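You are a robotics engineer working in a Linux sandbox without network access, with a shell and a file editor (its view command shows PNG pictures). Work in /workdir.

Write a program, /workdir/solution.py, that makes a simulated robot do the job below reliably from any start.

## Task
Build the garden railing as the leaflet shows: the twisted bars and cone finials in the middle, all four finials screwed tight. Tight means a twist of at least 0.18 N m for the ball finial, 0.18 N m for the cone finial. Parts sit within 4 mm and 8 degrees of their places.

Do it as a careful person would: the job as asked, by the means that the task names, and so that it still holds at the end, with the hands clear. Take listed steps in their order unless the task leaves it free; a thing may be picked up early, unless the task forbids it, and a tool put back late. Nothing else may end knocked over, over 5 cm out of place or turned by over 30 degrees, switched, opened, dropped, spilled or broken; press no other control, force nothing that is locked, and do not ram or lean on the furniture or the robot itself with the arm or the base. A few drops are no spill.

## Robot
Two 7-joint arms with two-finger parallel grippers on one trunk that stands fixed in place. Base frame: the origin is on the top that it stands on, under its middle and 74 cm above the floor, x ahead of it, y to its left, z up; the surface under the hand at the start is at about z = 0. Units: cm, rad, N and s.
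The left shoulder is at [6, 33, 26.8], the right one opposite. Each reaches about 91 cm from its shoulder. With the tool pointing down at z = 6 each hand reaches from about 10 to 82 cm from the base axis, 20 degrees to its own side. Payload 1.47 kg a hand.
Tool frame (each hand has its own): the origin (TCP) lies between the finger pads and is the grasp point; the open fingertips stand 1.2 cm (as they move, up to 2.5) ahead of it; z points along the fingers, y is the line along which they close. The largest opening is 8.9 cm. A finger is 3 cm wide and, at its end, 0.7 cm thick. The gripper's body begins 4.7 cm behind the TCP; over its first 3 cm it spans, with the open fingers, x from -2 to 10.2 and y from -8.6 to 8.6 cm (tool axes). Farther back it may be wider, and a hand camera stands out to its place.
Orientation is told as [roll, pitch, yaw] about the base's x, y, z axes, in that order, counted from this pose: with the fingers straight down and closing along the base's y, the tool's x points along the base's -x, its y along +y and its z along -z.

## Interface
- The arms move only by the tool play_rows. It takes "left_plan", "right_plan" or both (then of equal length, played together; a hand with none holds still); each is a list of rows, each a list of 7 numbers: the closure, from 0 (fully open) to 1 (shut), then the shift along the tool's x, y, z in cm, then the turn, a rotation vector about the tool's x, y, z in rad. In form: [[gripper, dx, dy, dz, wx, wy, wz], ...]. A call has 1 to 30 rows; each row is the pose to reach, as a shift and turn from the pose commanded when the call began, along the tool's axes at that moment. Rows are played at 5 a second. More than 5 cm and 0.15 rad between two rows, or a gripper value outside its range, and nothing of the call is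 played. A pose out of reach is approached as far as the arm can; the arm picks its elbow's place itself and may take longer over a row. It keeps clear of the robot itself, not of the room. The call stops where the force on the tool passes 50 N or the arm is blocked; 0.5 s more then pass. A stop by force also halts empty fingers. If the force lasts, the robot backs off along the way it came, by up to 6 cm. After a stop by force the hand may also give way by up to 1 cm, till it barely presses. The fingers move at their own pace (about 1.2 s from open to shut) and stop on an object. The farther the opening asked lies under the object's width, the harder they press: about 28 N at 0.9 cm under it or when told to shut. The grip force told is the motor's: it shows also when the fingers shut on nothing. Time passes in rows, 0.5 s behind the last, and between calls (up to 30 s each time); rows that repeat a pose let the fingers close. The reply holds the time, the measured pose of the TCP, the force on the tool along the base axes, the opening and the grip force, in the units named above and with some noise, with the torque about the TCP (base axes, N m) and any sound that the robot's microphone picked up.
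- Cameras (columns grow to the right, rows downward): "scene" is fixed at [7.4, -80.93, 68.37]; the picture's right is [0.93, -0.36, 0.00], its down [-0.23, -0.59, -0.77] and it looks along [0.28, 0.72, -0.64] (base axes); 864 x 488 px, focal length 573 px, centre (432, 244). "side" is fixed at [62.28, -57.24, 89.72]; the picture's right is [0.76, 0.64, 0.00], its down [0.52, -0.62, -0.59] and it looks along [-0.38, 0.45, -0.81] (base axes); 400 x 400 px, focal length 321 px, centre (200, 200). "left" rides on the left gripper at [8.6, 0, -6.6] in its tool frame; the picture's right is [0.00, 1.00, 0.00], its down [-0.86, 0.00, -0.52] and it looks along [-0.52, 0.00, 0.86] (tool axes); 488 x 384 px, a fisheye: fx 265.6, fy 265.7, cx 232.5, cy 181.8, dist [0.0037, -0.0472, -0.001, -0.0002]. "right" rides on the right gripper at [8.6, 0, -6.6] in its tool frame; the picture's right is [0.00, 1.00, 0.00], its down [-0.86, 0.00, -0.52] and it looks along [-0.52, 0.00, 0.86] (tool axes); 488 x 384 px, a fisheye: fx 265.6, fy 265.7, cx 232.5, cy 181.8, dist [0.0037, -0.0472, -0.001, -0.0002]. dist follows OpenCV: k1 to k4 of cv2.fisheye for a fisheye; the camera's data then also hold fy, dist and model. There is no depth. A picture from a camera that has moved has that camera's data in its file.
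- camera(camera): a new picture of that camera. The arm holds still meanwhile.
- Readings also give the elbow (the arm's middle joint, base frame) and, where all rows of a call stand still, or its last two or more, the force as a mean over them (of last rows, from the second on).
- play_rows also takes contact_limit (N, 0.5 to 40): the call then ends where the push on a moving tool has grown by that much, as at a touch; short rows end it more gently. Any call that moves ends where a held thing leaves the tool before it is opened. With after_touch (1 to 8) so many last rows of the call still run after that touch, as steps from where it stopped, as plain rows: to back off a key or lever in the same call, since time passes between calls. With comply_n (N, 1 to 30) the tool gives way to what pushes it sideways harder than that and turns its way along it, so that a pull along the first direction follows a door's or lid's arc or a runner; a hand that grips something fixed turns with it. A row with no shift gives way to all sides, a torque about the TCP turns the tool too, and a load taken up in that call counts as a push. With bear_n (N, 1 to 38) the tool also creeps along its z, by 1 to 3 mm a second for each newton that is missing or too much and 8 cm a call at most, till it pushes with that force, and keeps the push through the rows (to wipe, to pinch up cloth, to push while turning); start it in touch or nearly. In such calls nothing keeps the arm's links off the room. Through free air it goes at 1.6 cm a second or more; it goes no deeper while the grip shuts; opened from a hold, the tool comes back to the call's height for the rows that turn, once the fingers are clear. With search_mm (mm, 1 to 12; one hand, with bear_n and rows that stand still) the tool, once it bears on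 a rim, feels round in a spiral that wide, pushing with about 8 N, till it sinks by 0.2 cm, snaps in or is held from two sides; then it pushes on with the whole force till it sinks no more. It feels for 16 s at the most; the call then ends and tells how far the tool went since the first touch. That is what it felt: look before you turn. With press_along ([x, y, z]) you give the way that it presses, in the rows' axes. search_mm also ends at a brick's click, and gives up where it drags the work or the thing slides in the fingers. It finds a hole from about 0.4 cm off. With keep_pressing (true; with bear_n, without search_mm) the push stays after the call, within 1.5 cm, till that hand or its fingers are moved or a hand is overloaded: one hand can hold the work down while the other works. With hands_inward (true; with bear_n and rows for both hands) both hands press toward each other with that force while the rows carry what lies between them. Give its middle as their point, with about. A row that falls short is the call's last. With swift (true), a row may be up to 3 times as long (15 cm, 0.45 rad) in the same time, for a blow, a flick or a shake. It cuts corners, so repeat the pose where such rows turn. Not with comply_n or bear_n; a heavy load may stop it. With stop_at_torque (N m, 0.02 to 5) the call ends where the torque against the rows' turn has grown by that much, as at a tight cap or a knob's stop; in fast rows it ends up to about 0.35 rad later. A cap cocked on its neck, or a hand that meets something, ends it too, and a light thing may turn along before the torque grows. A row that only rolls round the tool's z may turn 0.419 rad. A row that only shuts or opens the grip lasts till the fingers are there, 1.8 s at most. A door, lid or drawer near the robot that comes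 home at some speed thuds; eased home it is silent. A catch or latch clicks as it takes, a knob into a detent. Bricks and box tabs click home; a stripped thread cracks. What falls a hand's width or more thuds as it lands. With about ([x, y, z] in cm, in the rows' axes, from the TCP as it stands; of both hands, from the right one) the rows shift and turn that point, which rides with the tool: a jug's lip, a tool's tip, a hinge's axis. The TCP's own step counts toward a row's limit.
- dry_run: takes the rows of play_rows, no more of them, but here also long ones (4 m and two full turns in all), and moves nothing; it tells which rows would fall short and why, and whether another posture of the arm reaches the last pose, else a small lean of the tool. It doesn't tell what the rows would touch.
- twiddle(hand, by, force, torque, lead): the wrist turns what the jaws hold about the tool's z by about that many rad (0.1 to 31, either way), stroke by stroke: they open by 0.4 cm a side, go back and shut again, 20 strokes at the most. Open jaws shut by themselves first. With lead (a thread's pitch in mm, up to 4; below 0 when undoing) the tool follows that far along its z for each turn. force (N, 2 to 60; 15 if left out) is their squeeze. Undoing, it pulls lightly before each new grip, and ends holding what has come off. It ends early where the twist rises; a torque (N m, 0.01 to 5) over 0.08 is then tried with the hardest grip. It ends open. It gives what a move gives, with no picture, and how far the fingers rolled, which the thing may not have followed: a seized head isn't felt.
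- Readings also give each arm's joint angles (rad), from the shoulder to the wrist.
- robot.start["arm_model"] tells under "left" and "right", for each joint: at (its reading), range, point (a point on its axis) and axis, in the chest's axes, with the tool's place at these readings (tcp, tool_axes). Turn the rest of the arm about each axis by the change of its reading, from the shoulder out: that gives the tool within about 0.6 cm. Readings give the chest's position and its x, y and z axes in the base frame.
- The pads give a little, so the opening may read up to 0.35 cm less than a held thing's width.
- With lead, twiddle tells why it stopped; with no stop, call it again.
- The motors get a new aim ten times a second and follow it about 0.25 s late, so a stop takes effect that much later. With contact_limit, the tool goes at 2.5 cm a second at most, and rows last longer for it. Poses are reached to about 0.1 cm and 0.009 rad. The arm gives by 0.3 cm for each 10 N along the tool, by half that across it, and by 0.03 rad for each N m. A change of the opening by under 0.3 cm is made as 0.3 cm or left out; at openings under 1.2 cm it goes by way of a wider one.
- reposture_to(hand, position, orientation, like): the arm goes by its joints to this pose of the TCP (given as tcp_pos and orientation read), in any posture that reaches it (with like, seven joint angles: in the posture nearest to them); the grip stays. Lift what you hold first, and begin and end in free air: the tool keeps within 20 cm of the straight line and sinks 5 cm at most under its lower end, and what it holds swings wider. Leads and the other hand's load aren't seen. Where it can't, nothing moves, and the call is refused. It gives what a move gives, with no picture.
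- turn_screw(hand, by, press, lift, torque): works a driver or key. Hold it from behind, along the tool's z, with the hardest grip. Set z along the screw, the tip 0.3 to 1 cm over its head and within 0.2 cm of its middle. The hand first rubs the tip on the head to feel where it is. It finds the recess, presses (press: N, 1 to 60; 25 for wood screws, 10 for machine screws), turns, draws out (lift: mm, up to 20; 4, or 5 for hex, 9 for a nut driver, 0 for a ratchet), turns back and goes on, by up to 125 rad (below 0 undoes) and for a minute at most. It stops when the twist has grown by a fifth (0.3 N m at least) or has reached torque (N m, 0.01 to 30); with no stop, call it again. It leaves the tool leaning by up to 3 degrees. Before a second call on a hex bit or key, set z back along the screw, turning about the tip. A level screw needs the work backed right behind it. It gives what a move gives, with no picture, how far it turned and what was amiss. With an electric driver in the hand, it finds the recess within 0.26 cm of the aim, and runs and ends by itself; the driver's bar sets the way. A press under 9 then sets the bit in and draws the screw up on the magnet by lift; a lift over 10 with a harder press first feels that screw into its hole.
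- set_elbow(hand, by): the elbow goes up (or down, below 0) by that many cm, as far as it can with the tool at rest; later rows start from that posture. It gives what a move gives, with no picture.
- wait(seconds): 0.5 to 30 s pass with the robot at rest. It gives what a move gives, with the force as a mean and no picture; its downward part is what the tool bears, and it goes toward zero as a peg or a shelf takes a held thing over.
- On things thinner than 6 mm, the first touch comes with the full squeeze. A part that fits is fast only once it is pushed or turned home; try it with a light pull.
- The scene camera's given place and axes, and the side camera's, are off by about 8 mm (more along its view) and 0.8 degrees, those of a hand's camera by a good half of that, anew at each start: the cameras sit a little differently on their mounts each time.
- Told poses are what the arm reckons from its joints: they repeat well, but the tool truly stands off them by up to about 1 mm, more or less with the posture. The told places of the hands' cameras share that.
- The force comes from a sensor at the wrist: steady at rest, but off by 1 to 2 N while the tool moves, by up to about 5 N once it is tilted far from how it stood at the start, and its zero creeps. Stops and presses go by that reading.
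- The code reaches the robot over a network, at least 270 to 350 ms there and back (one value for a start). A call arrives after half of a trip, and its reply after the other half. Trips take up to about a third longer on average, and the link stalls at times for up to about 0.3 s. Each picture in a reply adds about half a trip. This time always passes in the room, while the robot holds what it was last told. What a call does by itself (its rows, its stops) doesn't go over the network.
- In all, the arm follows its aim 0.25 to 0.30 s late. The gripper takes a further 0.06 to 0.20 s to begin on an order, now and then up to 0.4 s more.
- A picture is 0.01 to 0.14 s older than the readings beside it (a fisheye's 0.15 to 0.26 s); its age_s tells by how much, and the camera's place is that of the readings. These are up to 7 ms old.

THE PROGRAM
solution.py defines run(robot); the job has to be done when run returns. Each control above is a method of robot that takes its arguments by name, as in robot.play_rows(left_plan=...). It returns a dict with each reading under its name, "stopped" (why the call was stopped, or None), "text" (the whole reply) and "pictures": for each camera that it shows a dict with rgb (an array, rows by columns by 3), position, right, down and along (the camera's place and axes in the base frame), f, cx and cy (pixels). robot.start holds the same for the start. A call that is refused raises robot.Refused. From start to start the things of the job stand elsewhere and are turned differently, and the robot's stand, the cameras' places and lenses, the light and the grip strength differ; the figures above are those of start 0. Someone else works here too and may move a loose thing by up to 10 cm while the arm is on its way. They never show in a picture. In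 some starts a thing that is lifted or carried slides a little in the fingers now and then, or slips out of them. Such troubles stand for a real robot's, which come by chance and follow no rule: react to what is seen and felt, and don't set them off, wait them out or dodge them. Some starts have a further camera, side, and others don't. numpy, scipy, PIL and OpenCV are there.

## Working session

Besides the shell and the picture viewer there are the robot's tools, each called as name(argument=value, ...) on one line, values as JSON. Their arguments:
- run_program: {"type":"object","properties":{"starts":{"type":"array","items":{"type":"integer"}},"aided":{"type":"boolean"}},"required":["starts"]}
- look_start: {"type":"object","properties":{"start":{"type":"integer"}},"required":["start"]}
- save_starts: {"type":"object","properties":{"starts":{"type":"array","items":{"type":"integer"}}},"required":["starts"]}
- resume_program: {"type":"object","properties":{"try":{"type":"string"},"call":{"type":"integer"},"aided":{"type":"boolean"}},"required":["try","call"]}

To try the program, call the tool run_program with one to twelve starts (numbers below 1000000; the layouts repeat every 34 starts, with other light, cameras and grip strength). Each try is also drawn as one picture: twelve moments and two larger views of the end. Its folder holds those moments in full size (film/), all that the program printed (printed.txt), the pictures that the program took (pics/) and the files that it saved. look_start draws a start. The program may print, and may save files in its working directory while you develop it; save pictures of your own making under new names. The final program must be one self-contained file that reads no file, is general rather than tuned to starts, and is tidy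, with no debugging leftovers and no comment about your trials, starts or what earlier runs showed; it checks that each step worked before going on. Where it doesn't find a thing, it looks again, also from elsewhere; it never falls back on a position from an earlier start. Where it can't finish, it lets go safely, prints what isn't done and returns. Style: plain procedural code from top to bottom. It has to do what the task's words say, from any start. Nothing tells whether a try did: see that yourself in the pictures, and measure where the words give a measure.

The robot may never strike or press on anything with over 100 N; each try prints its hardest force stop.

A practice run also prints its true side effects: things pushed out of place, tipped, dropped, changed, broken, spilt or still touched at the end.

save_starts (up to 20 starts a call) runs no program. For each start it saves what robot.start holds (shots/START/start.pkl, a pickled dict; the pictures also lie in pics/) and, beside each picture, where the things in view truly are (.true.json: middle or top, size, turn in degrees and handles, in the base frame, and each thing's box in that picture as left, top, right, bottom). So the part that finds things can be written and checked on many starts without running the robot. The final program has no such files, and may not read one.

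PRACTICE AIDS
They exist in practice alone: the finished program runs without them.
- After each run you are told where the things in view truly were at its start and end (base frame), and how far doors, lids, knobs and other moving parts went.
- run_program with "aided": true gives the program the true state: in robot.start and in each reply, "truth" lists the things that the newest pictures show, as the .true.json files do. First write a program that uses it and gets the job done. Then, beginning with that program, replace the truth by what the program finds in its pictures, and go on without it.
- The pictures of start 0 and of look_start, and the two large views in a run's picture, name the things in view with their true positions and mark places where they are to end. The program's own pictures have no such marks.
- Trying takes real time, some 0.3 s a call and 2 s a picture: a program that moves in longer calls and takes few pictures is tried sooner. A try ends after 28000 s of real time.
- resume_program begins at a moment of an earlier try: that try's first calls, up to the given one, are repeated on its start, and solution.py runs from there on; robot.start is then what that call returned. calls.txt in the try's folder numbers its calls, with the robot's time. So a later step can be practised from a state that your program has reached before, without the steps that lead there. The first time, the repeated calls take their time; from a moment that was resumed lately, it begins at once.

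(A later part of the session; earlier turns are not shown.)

```bash
cd /workdir; sed -n 1,360p dev/p4_find.py
```

```text
# ---------------------------------------------------------------- the things on the table

def foot():
    return S["foot"]["pose"]


def of_kind(*kinds):
    return [thing for thing in S["things"] if thing["kind"] in kinds]


def built():
    return [thing for thing in S["things"] if "seat" in thing]


def loose(*kinds):
    return [thing for thing in of_kind(*kinds) if "seat" not in thing]


def besides(*things):
    """All things that have a place, but for these."""
    return [thing for thing in S["things"] if thing["pose"] is not None and not any(thing is left_out for left_out in things)]


def forget(*things):
    S["things"] = besides(*things)


def missing(kind):
    return COUNTS[kind] - len(of_kind(kind))


def lying(frame):
    return lean(frame) > 0.9


def middle_of(kind, frame):
    return apply(frame, (0, 0, MIDDLES[kind]))


def drawn(things):
    return [(SHAPES[thing["kind"]], thing["pose"]) for thing in things if thing["kind"] not in ("block", "rest")]


def railing_shape():
    return joined([(SHAPES["foot"], np.eye(4))] + [(SHAPES[thing["kind"]], thing["seat"]) for thing in built()])


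def move_foot(frame):
    S["foot"]["pose"] = frame
    for thing in built():
        thing["pose"] = frame @ thing["seat"]


# ---------------------------------------------------------------- finding things in the pictures

CELL, CORNER = 0.5, np.array([-15.0, -90.0])
CELLS = CORNER + CELL * np.stack(np.indices((230, 330)), -1)
TINTS = ("iron", "copper", "brass", "wood", "paper", "light")
TINT_OF = {"knuckle": "copper", **dict.fromkeys(FINIALS, "brass"), **dict.fromkeys(BARS + RAILS, "iron")}
LEVELS = np.arange(0.6, 16)  # heights at which long parts are looked for
REST_TOP = 1.2
PERCHES = (2.3, 3.9, 5.5, 17.0, 20.8)  # heights of a round part that rests on another thing
TEMPLATES = {  # (tint, height, patch, weight) in the thing's own frame
    "foot": [("iron", 2.6, rectangle(15.5, 1.2), 0.5),
             *[("iron", 1.3, rectangle(1.1, 1.4, x, y), 0.125) for x in (-14, 14) for y in (-3.9, 3.9)],
             *[("iron", 1.3, rectangle(10.5, 0.7, 0, y), -0.4) for y in (-4, 4)],
             *[("iron", 1.3, rectangle(0.6, 4, x), -0.1) for x in (-17.8, 17.8)]],
    "block": [*[("light", 4, rectangle(10, 0.7, 0, y), 0.7) for y in (-2.7, 2.7)],
              *[("light", 4, rectangle(0.5, 3.2, x), 0.3) for x in (-9.6, 9.6)],
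              *[("light", 4, rectangle(10, 0.5, 0, y), -0.7) for y in (-4.7, 4.7)],
              *[("light", 4, rectangle(0.5, 3.2, x), -0.3) for x in (-11.5, 11.5)],
              ("wood", 4, rectangle(12, 5), 0.5), *[("iron", 9, rectangle(0.5, 0.5, x), 0.15) for x in BLOCK_X]],
    "leaflet": [("paper", 1.3, rectangle(20, 0.4, 0, -8.1), 0.4), ("wood", 0, rectangle(20, 0.6, 0, -10.9), 0.3),
                *[("paper", z, rectangle(0.5, 1.2, x, 0.7 * z - 9.5), 0.1) for z in (4, 9, 20) for x in (-20.2, 20.2)],
                *[("paper", z, rectangle(0.5, 1.2, x, 0.7 * z - 9.5), -0.1) for z in (4, 9, 20) for x in (-22.2, 22.2)]],
}
POSTURES = {"knuckle": (0, 1.22, 1.57), "ball": (0, 1.52), "cone": (0, 1.5, 1.76)}  # how far a round part leans at rest


def tints(view):
    """How much (0 to 255) each pixel looks like each material, judged against the wood of the table."""
    if "tints" not in view:
        logs = np.log(view["image"] + 6)
        tone = np.stack([logs[..., 1], logs[..., 0] - logs[..., 1], logs[..., 1] - logs[..., 2]], -1)
        seen = tone[::4, ::4][view["free"][::4, ::4] > 0]
        warmth = seen[:, 1] / 2 + seen[:, 2]
        wood = np.percentile(warmth, 80)
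        for _ in range(3):
            near = abs(warmth - wood) < 0.12
            wood = np.median(warmth[near])
        light, red, yellow = np.moveaxis(tone - np.median(seen[near], 0), -1, 0)
        grey, dark = np.clip(-(red / 2 + yellow + 0.08) / 0.17, 0, 1), np.clip(-(light + 0.45) / 0.4, 0, 1)
        copper, brass = np.clip((red - yellow / 4 - 0.07) / 0.12, 0, 1), np.clip((yellow - 1.3 * red - 0.12) / 0.15, 0, 1)
        paper, coloured = grey * np.clip((light + 0.15) / 0.3, 0, 1), np.maximum(copper, brass)
        iron = np.maximum(grey * np.clip((0.35 - light) / 0.3, 0, 1), dark) * (1 - coloured)
        shares = (iron, copper, brass, (1 - grey) * (1 - coloured), paper, np.clip(light / 1.2 + 0.5, 0, 1))
        view["tints"] = {tint: np.uint8(255 * share) for tint, share in zip(TINTS, shares)}
    return view["tints"]


def unblocked(view):
    """The view without the robot's own body and, once it is known, the leaflet."""
    balls = [(0, 0, 4, 5), (-3, 0, 10, 6), *[(-6, 0, z, 5) for z in range(16, 70, 7)]]
    for hand in HANDS:
        points, axes, tools = chain(hand, view["joints"][hand][None])
        centres, radii = link_spheres(points, axes)
        balls += [(*shoulder(hand)[:2], z, 5.8) for z in range(3, 34, 4)] + list(np.column_stack([centres[0], radii]))
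        if hand != view["hand"]:
            balls += [(*apply(tools[0], (2, 0, z)), 8.5) for z in (-2, -10, -20)]
    balls = np.array(balls)
    out = balls[:, :3] - view["eye"][:3, 3]
    limits = np.sqrt(np.maximum((out ** 2).sum(1) - balls[:, 3] ** 2, 0))
    sight = rays(view, np.stack(np.indices(view["free"].shape)[::-1], -1)[2::4, 2::4])
    hidden = cv2.resize(np.uint8((sight @ out.T > limits).any(-1)), view["free"].shape[::-1], interpolation=cv2.INTER_NEAREST)
    tints(view)
    return without(dict(view, free=view["free"] & (1 - hidden)), drawn(of_kind("leaflet")))


def over_table(view):
    """The view without what lies beyond the table's edges."""
    sight = rays(view, np.stack(np.indices(view["free"].shape)[::-1], -1)[2::4, 2::4])
    spots = view["eye"][:3, 3] + sight * view["eye"][2, 3] / np.maximum(-sight[..., 2:], 0.01)
    inside = cv2.resize(np.uint8(on_table(spots, 1)), view["free"].shape[::-1], interpolation=cv2.INTER_NEAREST)
    return dict(view, free=view["free"] & inside)


def charter(views):
    """Returns chart(tint, height): the tint on a level plane, as the mean of the views, in cells."""
    charts = {}

    def chart(tint, height):
        if (tint, height) not in charts:
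            points = np.float32(np.dstack([CELLS, np.full(CELLS.shape[:2], height)]))
            shown = "wood" if tint == "seen" else tint
            seen = total = 0
            for view in views:
                eye = np.float32(view["eye"])
                pixels, out = project(dict(view, eye=eye), points), points - eye[:3, 3]
                weight = sample(view["free"], pixels) * (1600 / np.einsum("...k,...k", out, out))
                seen, total = seen + weight, total + weight * sample(view["tints"][shown], pixels)
            total = 1.2 * (total / 255 - seen / 2) if tint == "light" else total / 255
            charts["seen", height], charts[shown, height] = seen, total / (seen + 0.1)
        return charts[tint, height]

    return chart


def patch_mask(polygon, frame, size, corner):
    corners = (apply(frame, level(polygon, 0))[:, 1::-1] - corner[::-1]) / CELL
    fine = cv2.fillPoly(np.zeros(np.array(size) * 3, np.float32), [np.int32(np.round((corners * 3 + 1) * 16))], 1, cv2.LINE_8, 4)
    return cv2.resize(fine, size[::-1], interpolation=cv2.INTER_AREA)


def match(chart, template, turns=np.pi, count=60):
    """The level pose on the table at which a template fits the charts best, and its score."""
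    reach = int(max(np.hypot(*np.array(patch).T).max() for _, _, patch, _ in template) / CELL) + 2
    best = (None, -np.inf)
    for yaw in np.arange(count) * turns / count:
        kernels = {}
        for tint, height, patch, weight in template:
            mask = patch_mask(patch, flat_pose(0, 0, 0, yaw), (2 * reach + 1,) * 2, np.full(2, -reach * CELL))
            kernels[tint, height] = kernels.get((tint, height), 0) + mask * weight / mask.sum()
        score = sum(cv2.filter2D(chart(*key), -1, kernel, borderType=cv2.BORDER_CONSTANT) for key, kernel in kernels.items())
        cell = np.unravel_index(np.argmax(np.where(on_table(CELLS), score, -9)), score.shape)
        if score[cell] > best[1]:
            best = (flat_pose(*CELLS[cell], 0, yaw), float(score[cell]))
    return best


def on_table(points, margin=0):
    far, right, left = S["edges"]
    return (points[..., 0] > -10) & (points[..., 0] < far - margin) & (points[..., 1] > right + margin) & (points[..., 1] < left - margin)


def table_edges(chart):
    """Where the table ends ahead of the robot, to its right and to its left."""
    seen = np.minimum(chart("seen", 0), 0.3)
    wood, edges = chart("wood", 0) * seen, []
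    for axis, band, start, step in ((0, slice(90, 270), 120, 1), (1, slice(40, 160), 110, -1), (1, slice(40, 160), 250, 1)):
        share = np.moveaxis(wood, axis, 0)[:, band].sum(1) / (np.moveaxis(seen, axis, 0)[:, band].sum(1) + 1e-6)
        bare = np.flatnonzero(share[start::step] < 0.4)
        edges.append(CORNER[axis] + CELL * (start + step * (bare[0] if len(bare) else len(share[start::step]))))
    return edges


def nearest_views(views, point, count):
    """The views that show the point best."""
    def badness(view):
        around = point + np.array([(0, 0, 0), (2, 0, 0), (-2, 0, 0), (0, 2, 0), (0, -2, 0)])
        hidden = 1 - sample(view["free"], project(view, around)[None]).mean()
        return norm(view["eye"][:3, 3] - point) * (1 + 4 * hidden)
    return sorted(views, key=badness)[:count]


def views_for(kind, point, views, known):
    """The views that show a part at the point best, without the known things that may hide it or be taken for it."""
    clear = []
    for view in nearest_views(views, point, 6):
        sight = np.linspace(point, view["eye"][:3, 3], 50)[3:]
        masked = [thing for thing in known if kind not in PROFILES or TINT_OF.get(thing["kind"]) == TINT_OF[kind]
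                  or box_distance(boxes_of(thing), sight).min() < 1.2]
        clear.append(without(view, drawn(masked)))
    return nearest_views(clear, point, 4)


def overlap(views, kind, frame):
    """How well a part's silhouettes agree with the pixels of its colour there (intersection over union)."""
    both = either = 1e-6
    for view in views:
        mask = silhouette(view, apply(frame, SHAPES[kind]["points"]), SHAPES[kind])
        x, y, width, height = cv2.boundingRect(mask)
        rim = int(0.8 * view["f"] / norm(view["eye"][:3, 3] - middle_of(kind, frame))) + 1
        window = np.s_[max(y - rim, 0):y + height + rim, max(x - rim, 0):x + width + rim]
        mask, tint = mask[window], tints(view)[TINT_OF[kind]][window] / 255
        free = view["free"][window] * cv2.dilate(mask, np.ones((2 * rim + 1,) * 2, np.uint8))
        both, either = both + (np.minimum(mask, tint) * free).sum(), either + (np.maximum(mask, tint) * free).sum()
    return both / either


def lowest(kind, frame):
    return apply(frame, SHAPES[kind]["points"])[:, 2].min()


def grounded(kind, frame):
    return raised(frame, -lowest(kind, frame))


def roll_of(frame):
    return np.arctan2(frame[2, 1], frame[2, 2])


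def on_face(frame):
    """Whether a rail in this pose lies level on one of its faces, or all but."""
    return abs(frame[2, 0]) < 0.025 and abs(wrap(roll_of(frame), np.pi / 2)) < 0.3


def refit(kind, frame, views, reaches=(8, 5, 3, 2, 2), anyhow=False):
    """Fits a resting thing anew, as it rests or else anyhow. Returns its pose and the quality."""
    model, about = SHAPES[kind], flat_pose(*middle_of(kind, frame), heading(frame[:3, 0]))
    if kind in RAILS and on_face(frame) and not anyhow:
        roll = roll_of(frame) - wrap(roll_of(frame), np.pi / 2)
        frame = about @ pose(axes=turn((roll, 0, 0))) @ pose((0, 0, -MIDDLES[kind]))
        spread = (0.7, 0.7, 0.2, 0, 0, 0.1)
    elif kind in RAILS:
        spread = (0.7, 0.7, 0.7, 0.3, 0.05, 0.1) if anyhow else (0.7, 0.7, 0.2, 0.1, 0.02, 0.1)
    elif kind in BARS and lean(frame) < 0.3:
        spread = (0.7, 0.7, 0.7 * anyhow, 0.03, 0.03, 0.3 if anyhow else 0.01)
        about = pose(apply(frame, (0, 0, 2)))
        model = dict(model, points=np.maximum(model["points"], (-1, -1, BLOCK_TOP - BLOCK_FLOOR)))
    else:
        about = flat_pose(*middle_of(kind, frame), heading(frame[:3, 2]))
        spread = (0.7, 0.7, 0.5 * anyhow, 0, 0.15 * anyhow, 0.2 * (kind not in PROFILES or lean(frame) > 0.1))
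    return fit_pose(views, model, frame, spread, reaches, about)


def bores_shown(views, frame):
    """How dark a knuckle's bore shows in each view that should see it."""
    darkness = []
    for view, (height, side) in product(views, ((KNUCKLE_HIGH, 1), (0, -1))):
        points = apply(frame, level([(0, 0), *circle(0.68, 8)], height))
        sight = view["eye"][:3, 3] - points[0]
        if side * frame[:3, 2] @ sight > 0.3 * norm(sight):
            red = sample(view["image"], project(view, points)[None])[0, :, 0] + 5
            darkness.append(np.clip(1 - red[0] / np.median(red[1:]), -0.2, 0.5))
    return darkness


def likeness(views, kind, frame):
    return overlap(views, kind, frame) + (0.4 * sum(bores_shown(views, frame)) / len(views) if kind == "knuckle" else 0)


def judged(kind, frame, views, reaches=(5, 3, 2, 2), anyhow=False):
    """Fits a part anew. Returns (score, kind, pose); a part that does not rest flat on the table scores a little less."""
    frame, quality = refit(kind, frame, views, reaches, anyhow)
    if kind in RAILS and anyhow and on_face(frame):
        return judged(kind, frame, views, reaches[-3:])
    share, sunk = 0.7 if kind in PROFILES else 0.4, max(-lowest(kind, frame), 0)
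    doubt = anyhow * (0.09 if kind == "straight" else 0.03) + 0.15 * max(sunk - 0.15, 0)
    return share * likeness(views, kind, frame) + (1 - share) * quality - doubt, kind, raised(frame, sunk)


def best_of(entries, kind=None):
    return max((entry for entry in entries if kind in (None, entry[1])), key=lambda entry: entry[0])


def perched(points):
    """Whether a round part with its middle at these points could rest on or against another thing."""
    return box_distance(fixtures(loose(*PROFILES)), points) < 1.9


def identify_round(kinds, spot, views):
    """How each of the round parts might lie or stand at the spot. Returns (score, kind, pose) entries."""
    found, anyhow = [], bool(perched(spot[None])[0])
    for kind in kinds:
        for tilt in POSTURES[kind] + (0.6, 2.3)[:anyhow * (1 + (kind in FINIALS))]:
            frames = [flat_pose(*spot, yaw) @ pose(axes=turn((0, tilt, 0))) @ pose((0, 0, -MIDDLES[kind]))
                      for yaw in spins(16 if tilt else 1)]
            frames = [raised(grounded(kind, frame), max(spot[2] - 1.45, 0)) for frame in frames]
            frames.sort(key=lambda frame: -likeness(views, kind, frame))
            for frame in frames[:1] + [frame for frame in frames if frame[:2, 2] @ frames[0][:2, 2] < -0.15][:1]:
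                if spot[2] < 2 and tilt in POSTURES[kind]:
                    found.append(judged(kind, frame, views))
                if anyhow:
                    found.append(judged(kind, frame, views, anyhow=True))
    debug("identify", spot, [(kind[0] + str(round(lean(frame), 1)), round(float(score), 2)) for score, kind, frame in sorted(found, key=lambda e: -e[0])[:4]])
    return found


def long_fits(kinds, middle, along, views):
    """Fits of the bars or rails in all ways in which they might lie or stand along a line."""
    along = along * np.copysign(1, along[2])
    flat, reaches = flat_pose(*middle, heading(along)), (6, 4, 3, 2)
    sloped = flat @ pose(axes=turn((0, -np.arcsin(along[2]), 0)))
    if kinds[0] in RAILS:
        poses = [(kind, pose(axes=turn((roll, 0, 0))) @ pose((0, 0, -0.4)), abs(roll) != 0.7)
                 for kind in kinds for roll in (0, 0.7, -0.7, 1.57, -1.57, 3.14)[:4 if kind == "straight" else 6]]
    else:
        poses = [(kinds[-1], pose(axes=turn((0, end * np.pi / 2, 0))) @ flat_pose(0, 0, -reach, spin), True)
                 for end in (1, -1)[:1 + (along[2] < 0.8)] for reach in (6, 8) for spin in (0, 0.8)[:1 + (along[2] > 0.8)]]
    found = [judged(kind, sloped @ own, views, reaches, True) for kind, own, _ in poses]
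    if along[2] < 0.15 and middle[2] < 3.5:
        found += [judged(kind, raised(grounded(kind, flat @ own), height), views, reaches)
                  for kind, own, stable in poses if stable for height in (0, REST_TOP)[:1 + (own[2, 2] > 0.9)]]
    return found


def line_of(kind, frame):
    """The middle and the direction of a rail, or of a bar's dark body."""
    return (middle_of(kind, frame), frame[:3, 0]) if kind in RAILS else (apply(frame, UP * BAR_BODY / 2), frame[:3, 2])


def identify_long(kinds, line, views, found=()):
    """How each of the bars or rails might lie or stand near the line. Returns entries as above, with those given."""
    found, rails = list(found), kinds[0] in RAILS
    for _ in range(1 if found else 2):
        found += long_fits(kinds, *line, views)
        for kind in kinds:
            frame = best_of(found, kind if rails else None)[2]
            along = line_of(kind, frame)[1]
            settled = on_face(frame) if rails else abs(along[2]) < 0.02
            shift = max(np.arange(-5, 5.1, 0.5), key=lambda shift: overlap(views, kind, shifted(frame, along * shift)))
            found += [judged(kind, shifted(frame, along * by), views, anyhow=not settled) for by in {0, shift}]
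        line = line_of(*best_of(found)[1:])
    debug("identify", *line, [(kind[:2] + str(round(lean(frame), 1)), round(float(score), 2)) for score, kind, frame in sorted(found, key=lambda e: -e[0])[:6]])
    return found


def blobs(chart, tint):
    """Places in space where the charts show a round part of this tint, the clearest first."""
    found = []
    for height in (1.3, *PERCHES):
        allowed = on_table(CELLS, 1) & (height < 2 or perched(np.dstack([CELLS, np.full(CELLS.shape[:2], height)])))
        values = cv2.GaussianBlur(chart(tint, height) * np.minimum(chart("seen", height) + 0.3, 1), (0, 0), 1.2) * allowed
        while values.max() > 0.2 and len(found) < 60:
            spot, strength = CELLS[np.unravel_index(values.argmax(), values.shape)], values.max()
            for _ in range(3):
                weight = np.maximum(values - 0.4 * strength, 0) * (np.linalg.norm(CELLS - spot, axis=2) < 2.6)
                spot = (CELLS * weight[..., None]).sum((0, 1)) / weight.sum()
```

```bash
cd /workdir; sed -n 361,710p dev/p4_find.py
```

```text
            found.append((strength - 0.04 * (height > 2), np.r_[spot, height]))
            values[np.linalg.norm(CELLS - spot, axis=2) < 3.0] = 0
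    return [spot for _, spot in sorted(found, key=lambda entry: -entry[0])]


def clearest_line(chart, length, flank):
    """The (middle, direction) of the line in space that shows iron best, with none beside it; None if there is none."""
    seen = np.stack([chart("seen", height) for height in LEVELS], -1)
    volume = (np.stack([chart("iron", height) for height in LEVELS], -1) * seen + 0.2) / (seen + 0.7)
    corner, cell = np.r_[CORNER, LEVELS[0]], np.array([CELL, CELL, 1])
    seeds = corner + cell * np.argwhere((volume > 0.5) & (volume - cv2.blur(volume, (11, 11)) > 0.2))
    if len(seeds) < 5:
        return None
    ends = seeds[S["dice"].integers(len(seeds), size=(200000, 2))]
    ends = ends[abs(np.linalg.norm(ends[:, 0] - ends[:, 1], axis=1) - 0.6 * length) < 0.4 * length][:4000]
    best = None
    for blur in (2, 2, 1, 1, 0.5, 0.5, 0.3, 0.2) if len(ends) else ():
        middles, ways = ends.mean(1), ends[:, 1] - ends[:, 0]
        ways /= np.linalg.norm(ways, axis=1)[:, None]
        points = middles[:, None] + ways[:, None] * np.linspace(-length / 2, length / 2, 16)[:, None]
        across = np.cross(ways, (0.01, 0, 1))
        across *= flank / np.linalg.norm(across, axis=1)[:, None]
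        on, *beside = [map_coordinates(volume, ((points + side * across[:, None] - corner) / cell).T, order=1, mode="nearest").mean(0)
                       for side in (0, 1, -1)]
        scores = on - np.maximum(*beside) - np.maximum(0.4 - points[..., 2].min(1), 0)
        order = np.argsort(-scores)[:40]
        best = (middles[order[0]], ways[order[0]]) if scores[order[0]] > 0.25 else None
        ends = np.repeat(points[order][:, [0, -1]], 50, 0)
        ends[1:] += S["dice"].normal(size=ends[1:].shape) * blur * S["dice"].random((len(ends) - 1, 1, 1))
    return best


def identify_again(kinds, thing, views, known):
    """How each of these like parts might lie or stand where one of them was found before."""
    kind, frame = thing["kind"], thing["pose"]
    views = views_for(kind, middle_of(kind, frame), views, known)
    if kind in PROFILES:
        return identify_round(kinds, np.r_[middle_of(kind, frame)[:2], lowest(kind, frame) + 1.3], views)
    found = [judged(each, frame, views, (8, 5, 3, 2, 2), anyhow) for each in kinds for anyhow in (False, True)]
    return identify_long(kinds, line_of(*best_of(found)[1:]), views, found)


def candidates(kinds, views, earlier):
    """Yields fits for one place after another: where parts were found earlier, then where the charts suggest one."""
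    tint, finds = TINT_OF[kinds[0]], []
    for k, thing in enumerate(earlier):
        fits = identify_again(kinds, thing, views, besides() + sure(finds) + earlier[k + 1:])
        finds.append(as_find(fits))
        yield finds[-1]
    like = [thing for thing in besides() + sure(finds) if TINT_OF.get(thing["kind"], "iron") == tint]
    views_left = [without(view, drawn(like)) for view in views]
    for spot in blobs(charter(views_left), tint) if tint != "iron" else ():
        if all(norm(spot - middle_of(find["kind"], find["pose"])) > 2.5 for find in finds):
            finds.append(as_find(identify_round(kinds, spot, views_for(kinds[0], spot, views, besides() + sure(finds)))))
            yield finds[-1]
    while tint == "iron" and (line := clearest_line(charter(views_left), *((26, 2.8) if kinds[0] in RAILS else (13, 2)))):
        finds.append(as_find(identify_long(kinds, line, views_for(kinds[0], line[0], views, besides() + sure(finds)))))
        views_left = [without(view, drawn(finds[-1:])) for view in views_left]
        yield finds[-1]


def as_find(fits):
    return dict(zip(("score", "kind", "pose"), best_of(fits)), fits=fits)


def sure(finds, least=0.5):
    return [find for find in finds if find["score"] > least]


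def find_parts(kinds, views, earlier):
    """Adds what the views show of the missing parts of these like kinds, and returns these things."""
    slots, finds = [kind for kind in kinds for _ in range(missing(kind))], []
    earlier = [thing for thing in earlier if thing["kind"] in kinds]
    for find in candidates([kind for kind in kinds if missing(kind)], views, earlier) if slots else ():
        finds.append(find)
        if len(sure(finds, 0.7)) == len(slots) or len(finds) == len(slots) + 2:
            break
    finds = sorted(sure(finds), key=lambda find: -find["score"])[:len(slots)]
    allotments = [[best_of(find["fits"], kind) for find, kind in zip(finds, order)] for order in permutations(slots, len(finds))]
    things = []
    for score, kind, frame in max(allotments, key=lambda entries: sum(entry[0] for entry in entries)):
        debug("found", kind, round(score, 2), middle_of(kind, frame), round(lean(frame), 2))
        if kind in ("knuckle", "straight") and frame[2, 2] < 0:
            frame = frame @ pose((0, 0, 2 * MIDDLES[kind]), DOWNWARD)
        things.append({"kind": kind, "pose": frame})
    S["things"] += things
    return things


def find_block(views):
    """Finds the block where it was, or else anywhere."""
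    block = S["block"]
    views = [without(view, drawn([S["foot"], *built()])) for view in views]
    frame, quality = refit("block", block["pose"], nearest_views(views, block["pose"][:3, 3], 5))
    if quality < 0.55 or not of_kind("block"):
        frame, score = match(charter(views), TEMPLATES["block"])
        frame, quality = refit("block", facing_as(frame, block["pose"]), nearest_views(views, frame[:3, 3], 5))
        quality *= score > 0.6
    debug("block", round(quality, 2))
    if quality > 0.35:
        block["pose"] = frame
        S["things"] = [*besides(block), block]


def facing_as(frame, before):
    """The pose of a long thing whose ends are alike, with its x pointing the way it did before."""
    return frame @ flat_pose(0, 0, 0, np.pi * (frame[:3, 0] @ before[:3, 0] < 0))


def fit_in_block(kind, x, views):
    near = nearest_views(views, S["block"]["pose"][:3, 3], 4)
    return refit(kind, S["block"]["pose"] @ pose((x, 0, BLOCK_FLOOR)), near, (8, 6, 4, 3, 2, 2))


def find_standing_bars(views):
    for x, kind in zip(BLOCK_X, S["block"]["bars"]):
        frame, quality = fit_in_block(kind, x, views)
        debug("bar", kind, x, round(quality, 2))
        if quality > 0.45 and missing(kind) and all(apart(frame, bar["pose"])[0] > 2 for bar in loose(*BARS)):
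            S["things"].append({"kind": kind, "pose": frame, "stowed": True})


def calibrate(views):
    """Fits the foot, how differently the two arms reckon its place, and the mounts of both hand cameras to the views."""
    clear, start = [without(view, drawn(besides(S["foot"]))) for view in views], foot()

    def arrange(x):
        changes = dict(zip(HANDS, x[6:].reshape(2, 6)))
        frames = {hand: shifted(nudged(start, (x[0], x[1], 0, 0, 0, x[2])), side * x[3:6]) for hand, side in zip(HANDS, (1, -1))}
        return [(dict(view, eye=nudged(view["told"], S["mount"][view["hand"]] + changes[view["hand"]])), frames[view["hand"]])
                for view in clear]

    x, quality = fit(arrange, SHAPES["foot"], [1, 1, 0.1] + [0.02] * 3 + ([0.4] * 3 + [0.01] * 3) * 2, (10, 7, 5, 3, 2, 2))
    debug("calibrate", len(views), x, round(quality, 2))
    if quality < 0.6:
        raise Astray("the foot rail is not in the same place in all pictures")
    move_foot(nudged(start, (x[0], x[1], 0, 0, 0, x[2])))
    for hand, change in zip(HANDS, x[6:].reshape(2, 6)):
        S["mount"][hand] = S["mount"][hand] + change
    for view in views:
        remount(view)


def fit_railing(views, start, reaches=(8, 5, 3, 2, 2)):
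    """Fits the foot with all that is built on it, and keeps the result if it is good. Returns whether it is."""
    views = [without(view, drawn(besides(S["foot"], *built()))) for view in views]
    frame, quality = fit_pose(views, railing_shape(), start, (0.5, 0.5, 0, 0, 0, 0.03), reaches)
    debug("railing", (inverse(foot()) @ frame)[:2, 3], round(quality, 2))
    if quality > 0.4:
        move_foot(frame)
    return quality > 0.4


def find_railing(views):
    """Finds the railing near its last place, or else anywhere in the views. Returns whether it is found."""
    if not fit_railing(views, foot()):
        frame, _ = match(charter([unblocked(view) for view in views]), TEMPLATES["foot"])
        return fit_railing(views, facing_as(frame, foot()))
    return True


# ---------------------------------------------------------------- looking round

OVERVIEW = [(26, 6, 0.0), (50, 18, 0.6), (34, 22, 1.57), (46, 10, 3.14)]  # x, y and yaw of the left hand
UNSEEN = (pose((70, 0, 0)), (49, 200, 27), 0)  # where things may stand as long as none is known


def fence(far, right, left):
    """Walls ahead of the robot and at its sides."""
    return [(pose((far + 50, 0, 50)), (50, 300, 100), 0), (pose((0, max(left, 47) + 50, 50)), (300, 50, 100), 0),
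            (pose((0, min(right, -47) - 50, 50)), (300, 50, 100), 0)]


def view_from(hand, tools):
    """A list with the picture from the best of these (tool pose, cost) pairs, or an empty one."""
    employ(hand)
    ranked = choose(hand, [{"path": [tool], "cost": cost} for tool, cost in tools], gap_now(hand), stances=STANCES[:3])
    return [look(hand)] if go(ranked, least=0.8, tries=4) else []


def view_at(point, distances, yaws, pitches):
    """A list with one picture of the point, by either hand; earlier distances, yaws and pitches are preferred."""
    tools = [(facing(point, distance, yaw, pitch), 0.5 * (a + c) + 0.25 * b)
             for a, distance in enumerate(distances) for b, yaw in enumerate(yaws) for c, pitch in enumerate(pitches)]
    for hand in (S["busy"], other(S["busy"])):
        ranked = choose(hand, [{"path": [tool], "cost": cost} for tool, cost in tools], OPEN, alone=True, stances=STANCES[:1])
        views = any(option["room"] > 1 for option in ranked) and view_from(hand, tools)
        if views:
            return views
    return []


def overview():
    """Pictures of the whole table, taken from above all that may stand on it."""
    views, room = [], S["room"]
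    S["room"] = [UNSEEN, *room]
    label("over")
    for hand in (S["busy"], other(S["busy"])):
        side = 1 if hand == "left" else -1
        for x, y, yaw in OVERVIEW:
            views += view_from(hand, [(tool_pose((x, side * y, 42), side * (yaw + more), 0.1), abs(more)) for more in (0, 0.3, -0.3)])
    S["room"] = room
    if len(views) < 3:
        raise Stuck("the hands cannot get to where the table is seen")
    return views


def foot_views():
    """Close pictures of the foot from many sides, by both hands."""
    views, middle = [], foot()[:3, 3] + 2 * UP
    label("cal")
    for hand in (S["busy"], other(S["busy"])):
        side, bearing = (1 if hand == "left" else -1), heading(middle - shoulder(hand))
        for yaw, pitch, roll, right in ((0.9, 0.5, 0, 0.35), (0.9, -0.1, 0, -0.3), (2.3, 0.3, 0.35, 0), (3.7, 0.55, 0, -0.3),
                                        (3.7, 0, 0, 0.3), (5.2, 0.3, -0.35, 0)):
            views += view_from(hand, [(facing(middle, distance, bearing + side * (yaw + more), pitch, roll, right), abs(more) + distance / 10)
                                      for more in (0, 0.3, -0.3) for distance in (26, 30, 35, 41)])
    return views


def find_missing(views, earlier=()):
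    """Finds the block with the bars in it, and all other missing parts. Returns the latter."""
    views = [unblocked(view) for view in views]
    find_block(views)
    if of_kind("block"):
        find_standing_bars([without(view, drawn(built())) for view in views])
    views = [over_table(view) for view in views]
    return [thing for kinds in (RAILS, BARS, ("knuckle",), FINIALS) for thing in find_parts(kinds, views, earlier)]


def study(thing, views):
    """Close pictures of a thing from two opposite sides, as far as the views do not hold them."""
    kind, middle, more = thing["kind"], middle_of(thing["kind"], thing["pose"]), []
    across = heading(thing["pose"][:3, 0 if kind in RAILS else 2] + 0.01 * (middle - shoulder(S["busy"]))) + np.pi / 2
    boxes = fixtures([thing])

    def open_to(eye):
        return box_distance(boxes, np.linspace(middle, eye, 40)[4:]).min() > 0.6

    eyes = [view["eye"][:3, 3] for view in views if norm(view["eye"][:3, 3] - middle) < 36
            and sample(view["free"], project(view, middle[None, None]))]
    label("study " + kind)
    for side in (across, across + np.pi):
        if not any(open_to(eye) and (middle - eye)[:2] @ (np.cos(side), np.sin(side)) > 5 for eye in eyes):
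            yaws = sorted(side + np.array([0, 0.5, -0.5, 1, -1]), key=lambda yaw: not open_to((facing(middle, 24, yaw) @ LENS)[:3, 3]))
            more += view_at(middle, (23, 28, 34), yaws, (0, 0.3))
    return more


def take_stock(views, finds=()):
    """Makes sure of these finds from close by, and does so with the missing parts. Returns the views, with the new ones."""
    finds = finds or find_missing(views)
    for _ in range(3):
        count, places = len(views), [middle_of(thing["kind"], thing["pose"]) for thing in finds]
        for thing in finds:
            views = views + study(thing, views)
        if len(views) == count:
            break
        forget(*finds)
        finds = [thing for thing in find_missing(views, finds)
                 if all(norm(middle_of(thing["kind"], thing["pose"]) - place) > 3 for place in places)]
    return views


def tell_bars_apart(views):
    """Looks at the block from both sides to learn which two of its holes hold the twisted bars."""
    label("block")
    frame = S["block"]["pose"]
    for side in (1, -1):
        yaws = heading(side * frame[:3, 1]) + np.array([0, 0.4, -0.4, 0.8, -0.8])
        views = views + view_at(frame[:3, 3] + 9 * UP, (27, 32, 38), yaws, (-0.2, 0.1))
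    twist = [fit_in_block("twisted", x, views)[1] - fit_in_block("plain", x, views)[1] for x in BLOCK_X]
    debug("twist", np.array(twist))
    S["block"]["bars"] = ["twisted" if amount >= sorted(twist)[2] else "plain" for amount in twist]
    return views


def complete_stock(views, needed, finds=()):
    """Takes stock; as long as a needed kind is short, looks more closely at one part of the table after another."""
    views = take_stock(views, finds)
    far, right, left = S["edges"]
    spots = [np.array([x, y, 0]) for x in np.arange(6, far, 22) for y in np.linspace(right + 10, left - 10, 5)]
    while spots and any(map(missing, needed)):
        seen = charter([unblocked(view) for view in views])("seen", 1.3)
        spots.sort(key=lambda spot: np.median(seen[np.linalg.norm(CELLS - spot[:2], axis=2) < 12]))
        label("more")
        debug("short of", [kind for kind in COUNTS if missing(kind)])
        for spot in spots[:5]:
            views = views + view_at(spot, (38, 46, 54), spins(8), (0.3, -0.1))
        del spots[:5]
        views = take_stock(views)
    debug("stock", " ".join(f"{thing['kind'][:3]}{thing['pose'][:3, 3].round(1)}{'L' * lying(thing['pose'])}" for thing in besides(*built())))


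def first_survey():
    """Finds the room, the foot and the loose things, and how the hand cameras sit on their mounts."""
    links = np.vstack([link_spheres(*chain(hand, joints_now(hand)[None])[:2])[0][0] for hand in HANDS])
    S.update(things=[], edges=(100, -90, 75), block={"kind": "block", "pose": np.eye(4), "bars": BARS * 2})
    S["room"] = [UNSEEN, *fence(max(68, links[:, 0].max() + 16), links[:, 1].min() - 14, links[:, 1].max() + 14)]
    for hand in ("right", "left", "right"):
        park(hand)
    S["room"] = fence(68, 0, 0)
    views = overview()
    frame, score = match(charter([unblocked(view) for view in views]), TEMPLATES["leaflet"], 2 * np.pi, 120)
    if score > 0.6:
        S["things"].append({"kind": "leaflet", "pose": frame})
    chart = charter([unblocked(view) for view in views])
    S["edges"] = table_edges(chart)
    S["foot"] = {"kind": "foot", "pose": match(chart, TEMPLATES["foot"])[0]}
    S["things"].append(S["foot"])
    calibrate(views)
    for leaflet in of_kind("leaflet"):
        leaflet["pose"] = refit("leaflet", leaflet["pose"], views)[0]
    finds = find_missing(views)
    if not of_kind("block"):
        raise Astray("the bars are not found")
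    S["room"] = fence(*S["edges"])
    views += foot_views()
    calibrate(views)
    find_block(views)
    views = tell_bars_apart(views)
    forget(*loose(*BARS))
    find_standing_bars(views)
    complete_stock(views, COUNTS, [thing for thing in finds if thing["kind"] not in BARS])
    S["things"] += [{"kind": "rest", "pose": flat_pose(*rail["pose"][:2, 3], 0, heading(rail["pose"][:3, 0]))}
                    for rail in of_kind("straight") if rail["pose"][2, 3] > REST_TOP / 2]


def in_place(thing, views):
    """Whether the views leave no doubt that a part is where it was."""
    kind, frame = thing["kind"], thing["pose"]
    share = overlap(views_for(kind, middle_of(kind, frame), [unblocked(view) for view in views], besides(thing)), kind, frame)
    debug("in place", kind, round(share, 2))
    return share > 0.35


def survey(kind):
    """Looks the table over again after something has moved."""
    views = overview()
    if not find_railing(views):
        raise Astray("the railing is not found")
    forget(*[thing for thing in loose(*COUNTS) if not in_place(thing, views)])
    complete_stock(views, [kind])
```

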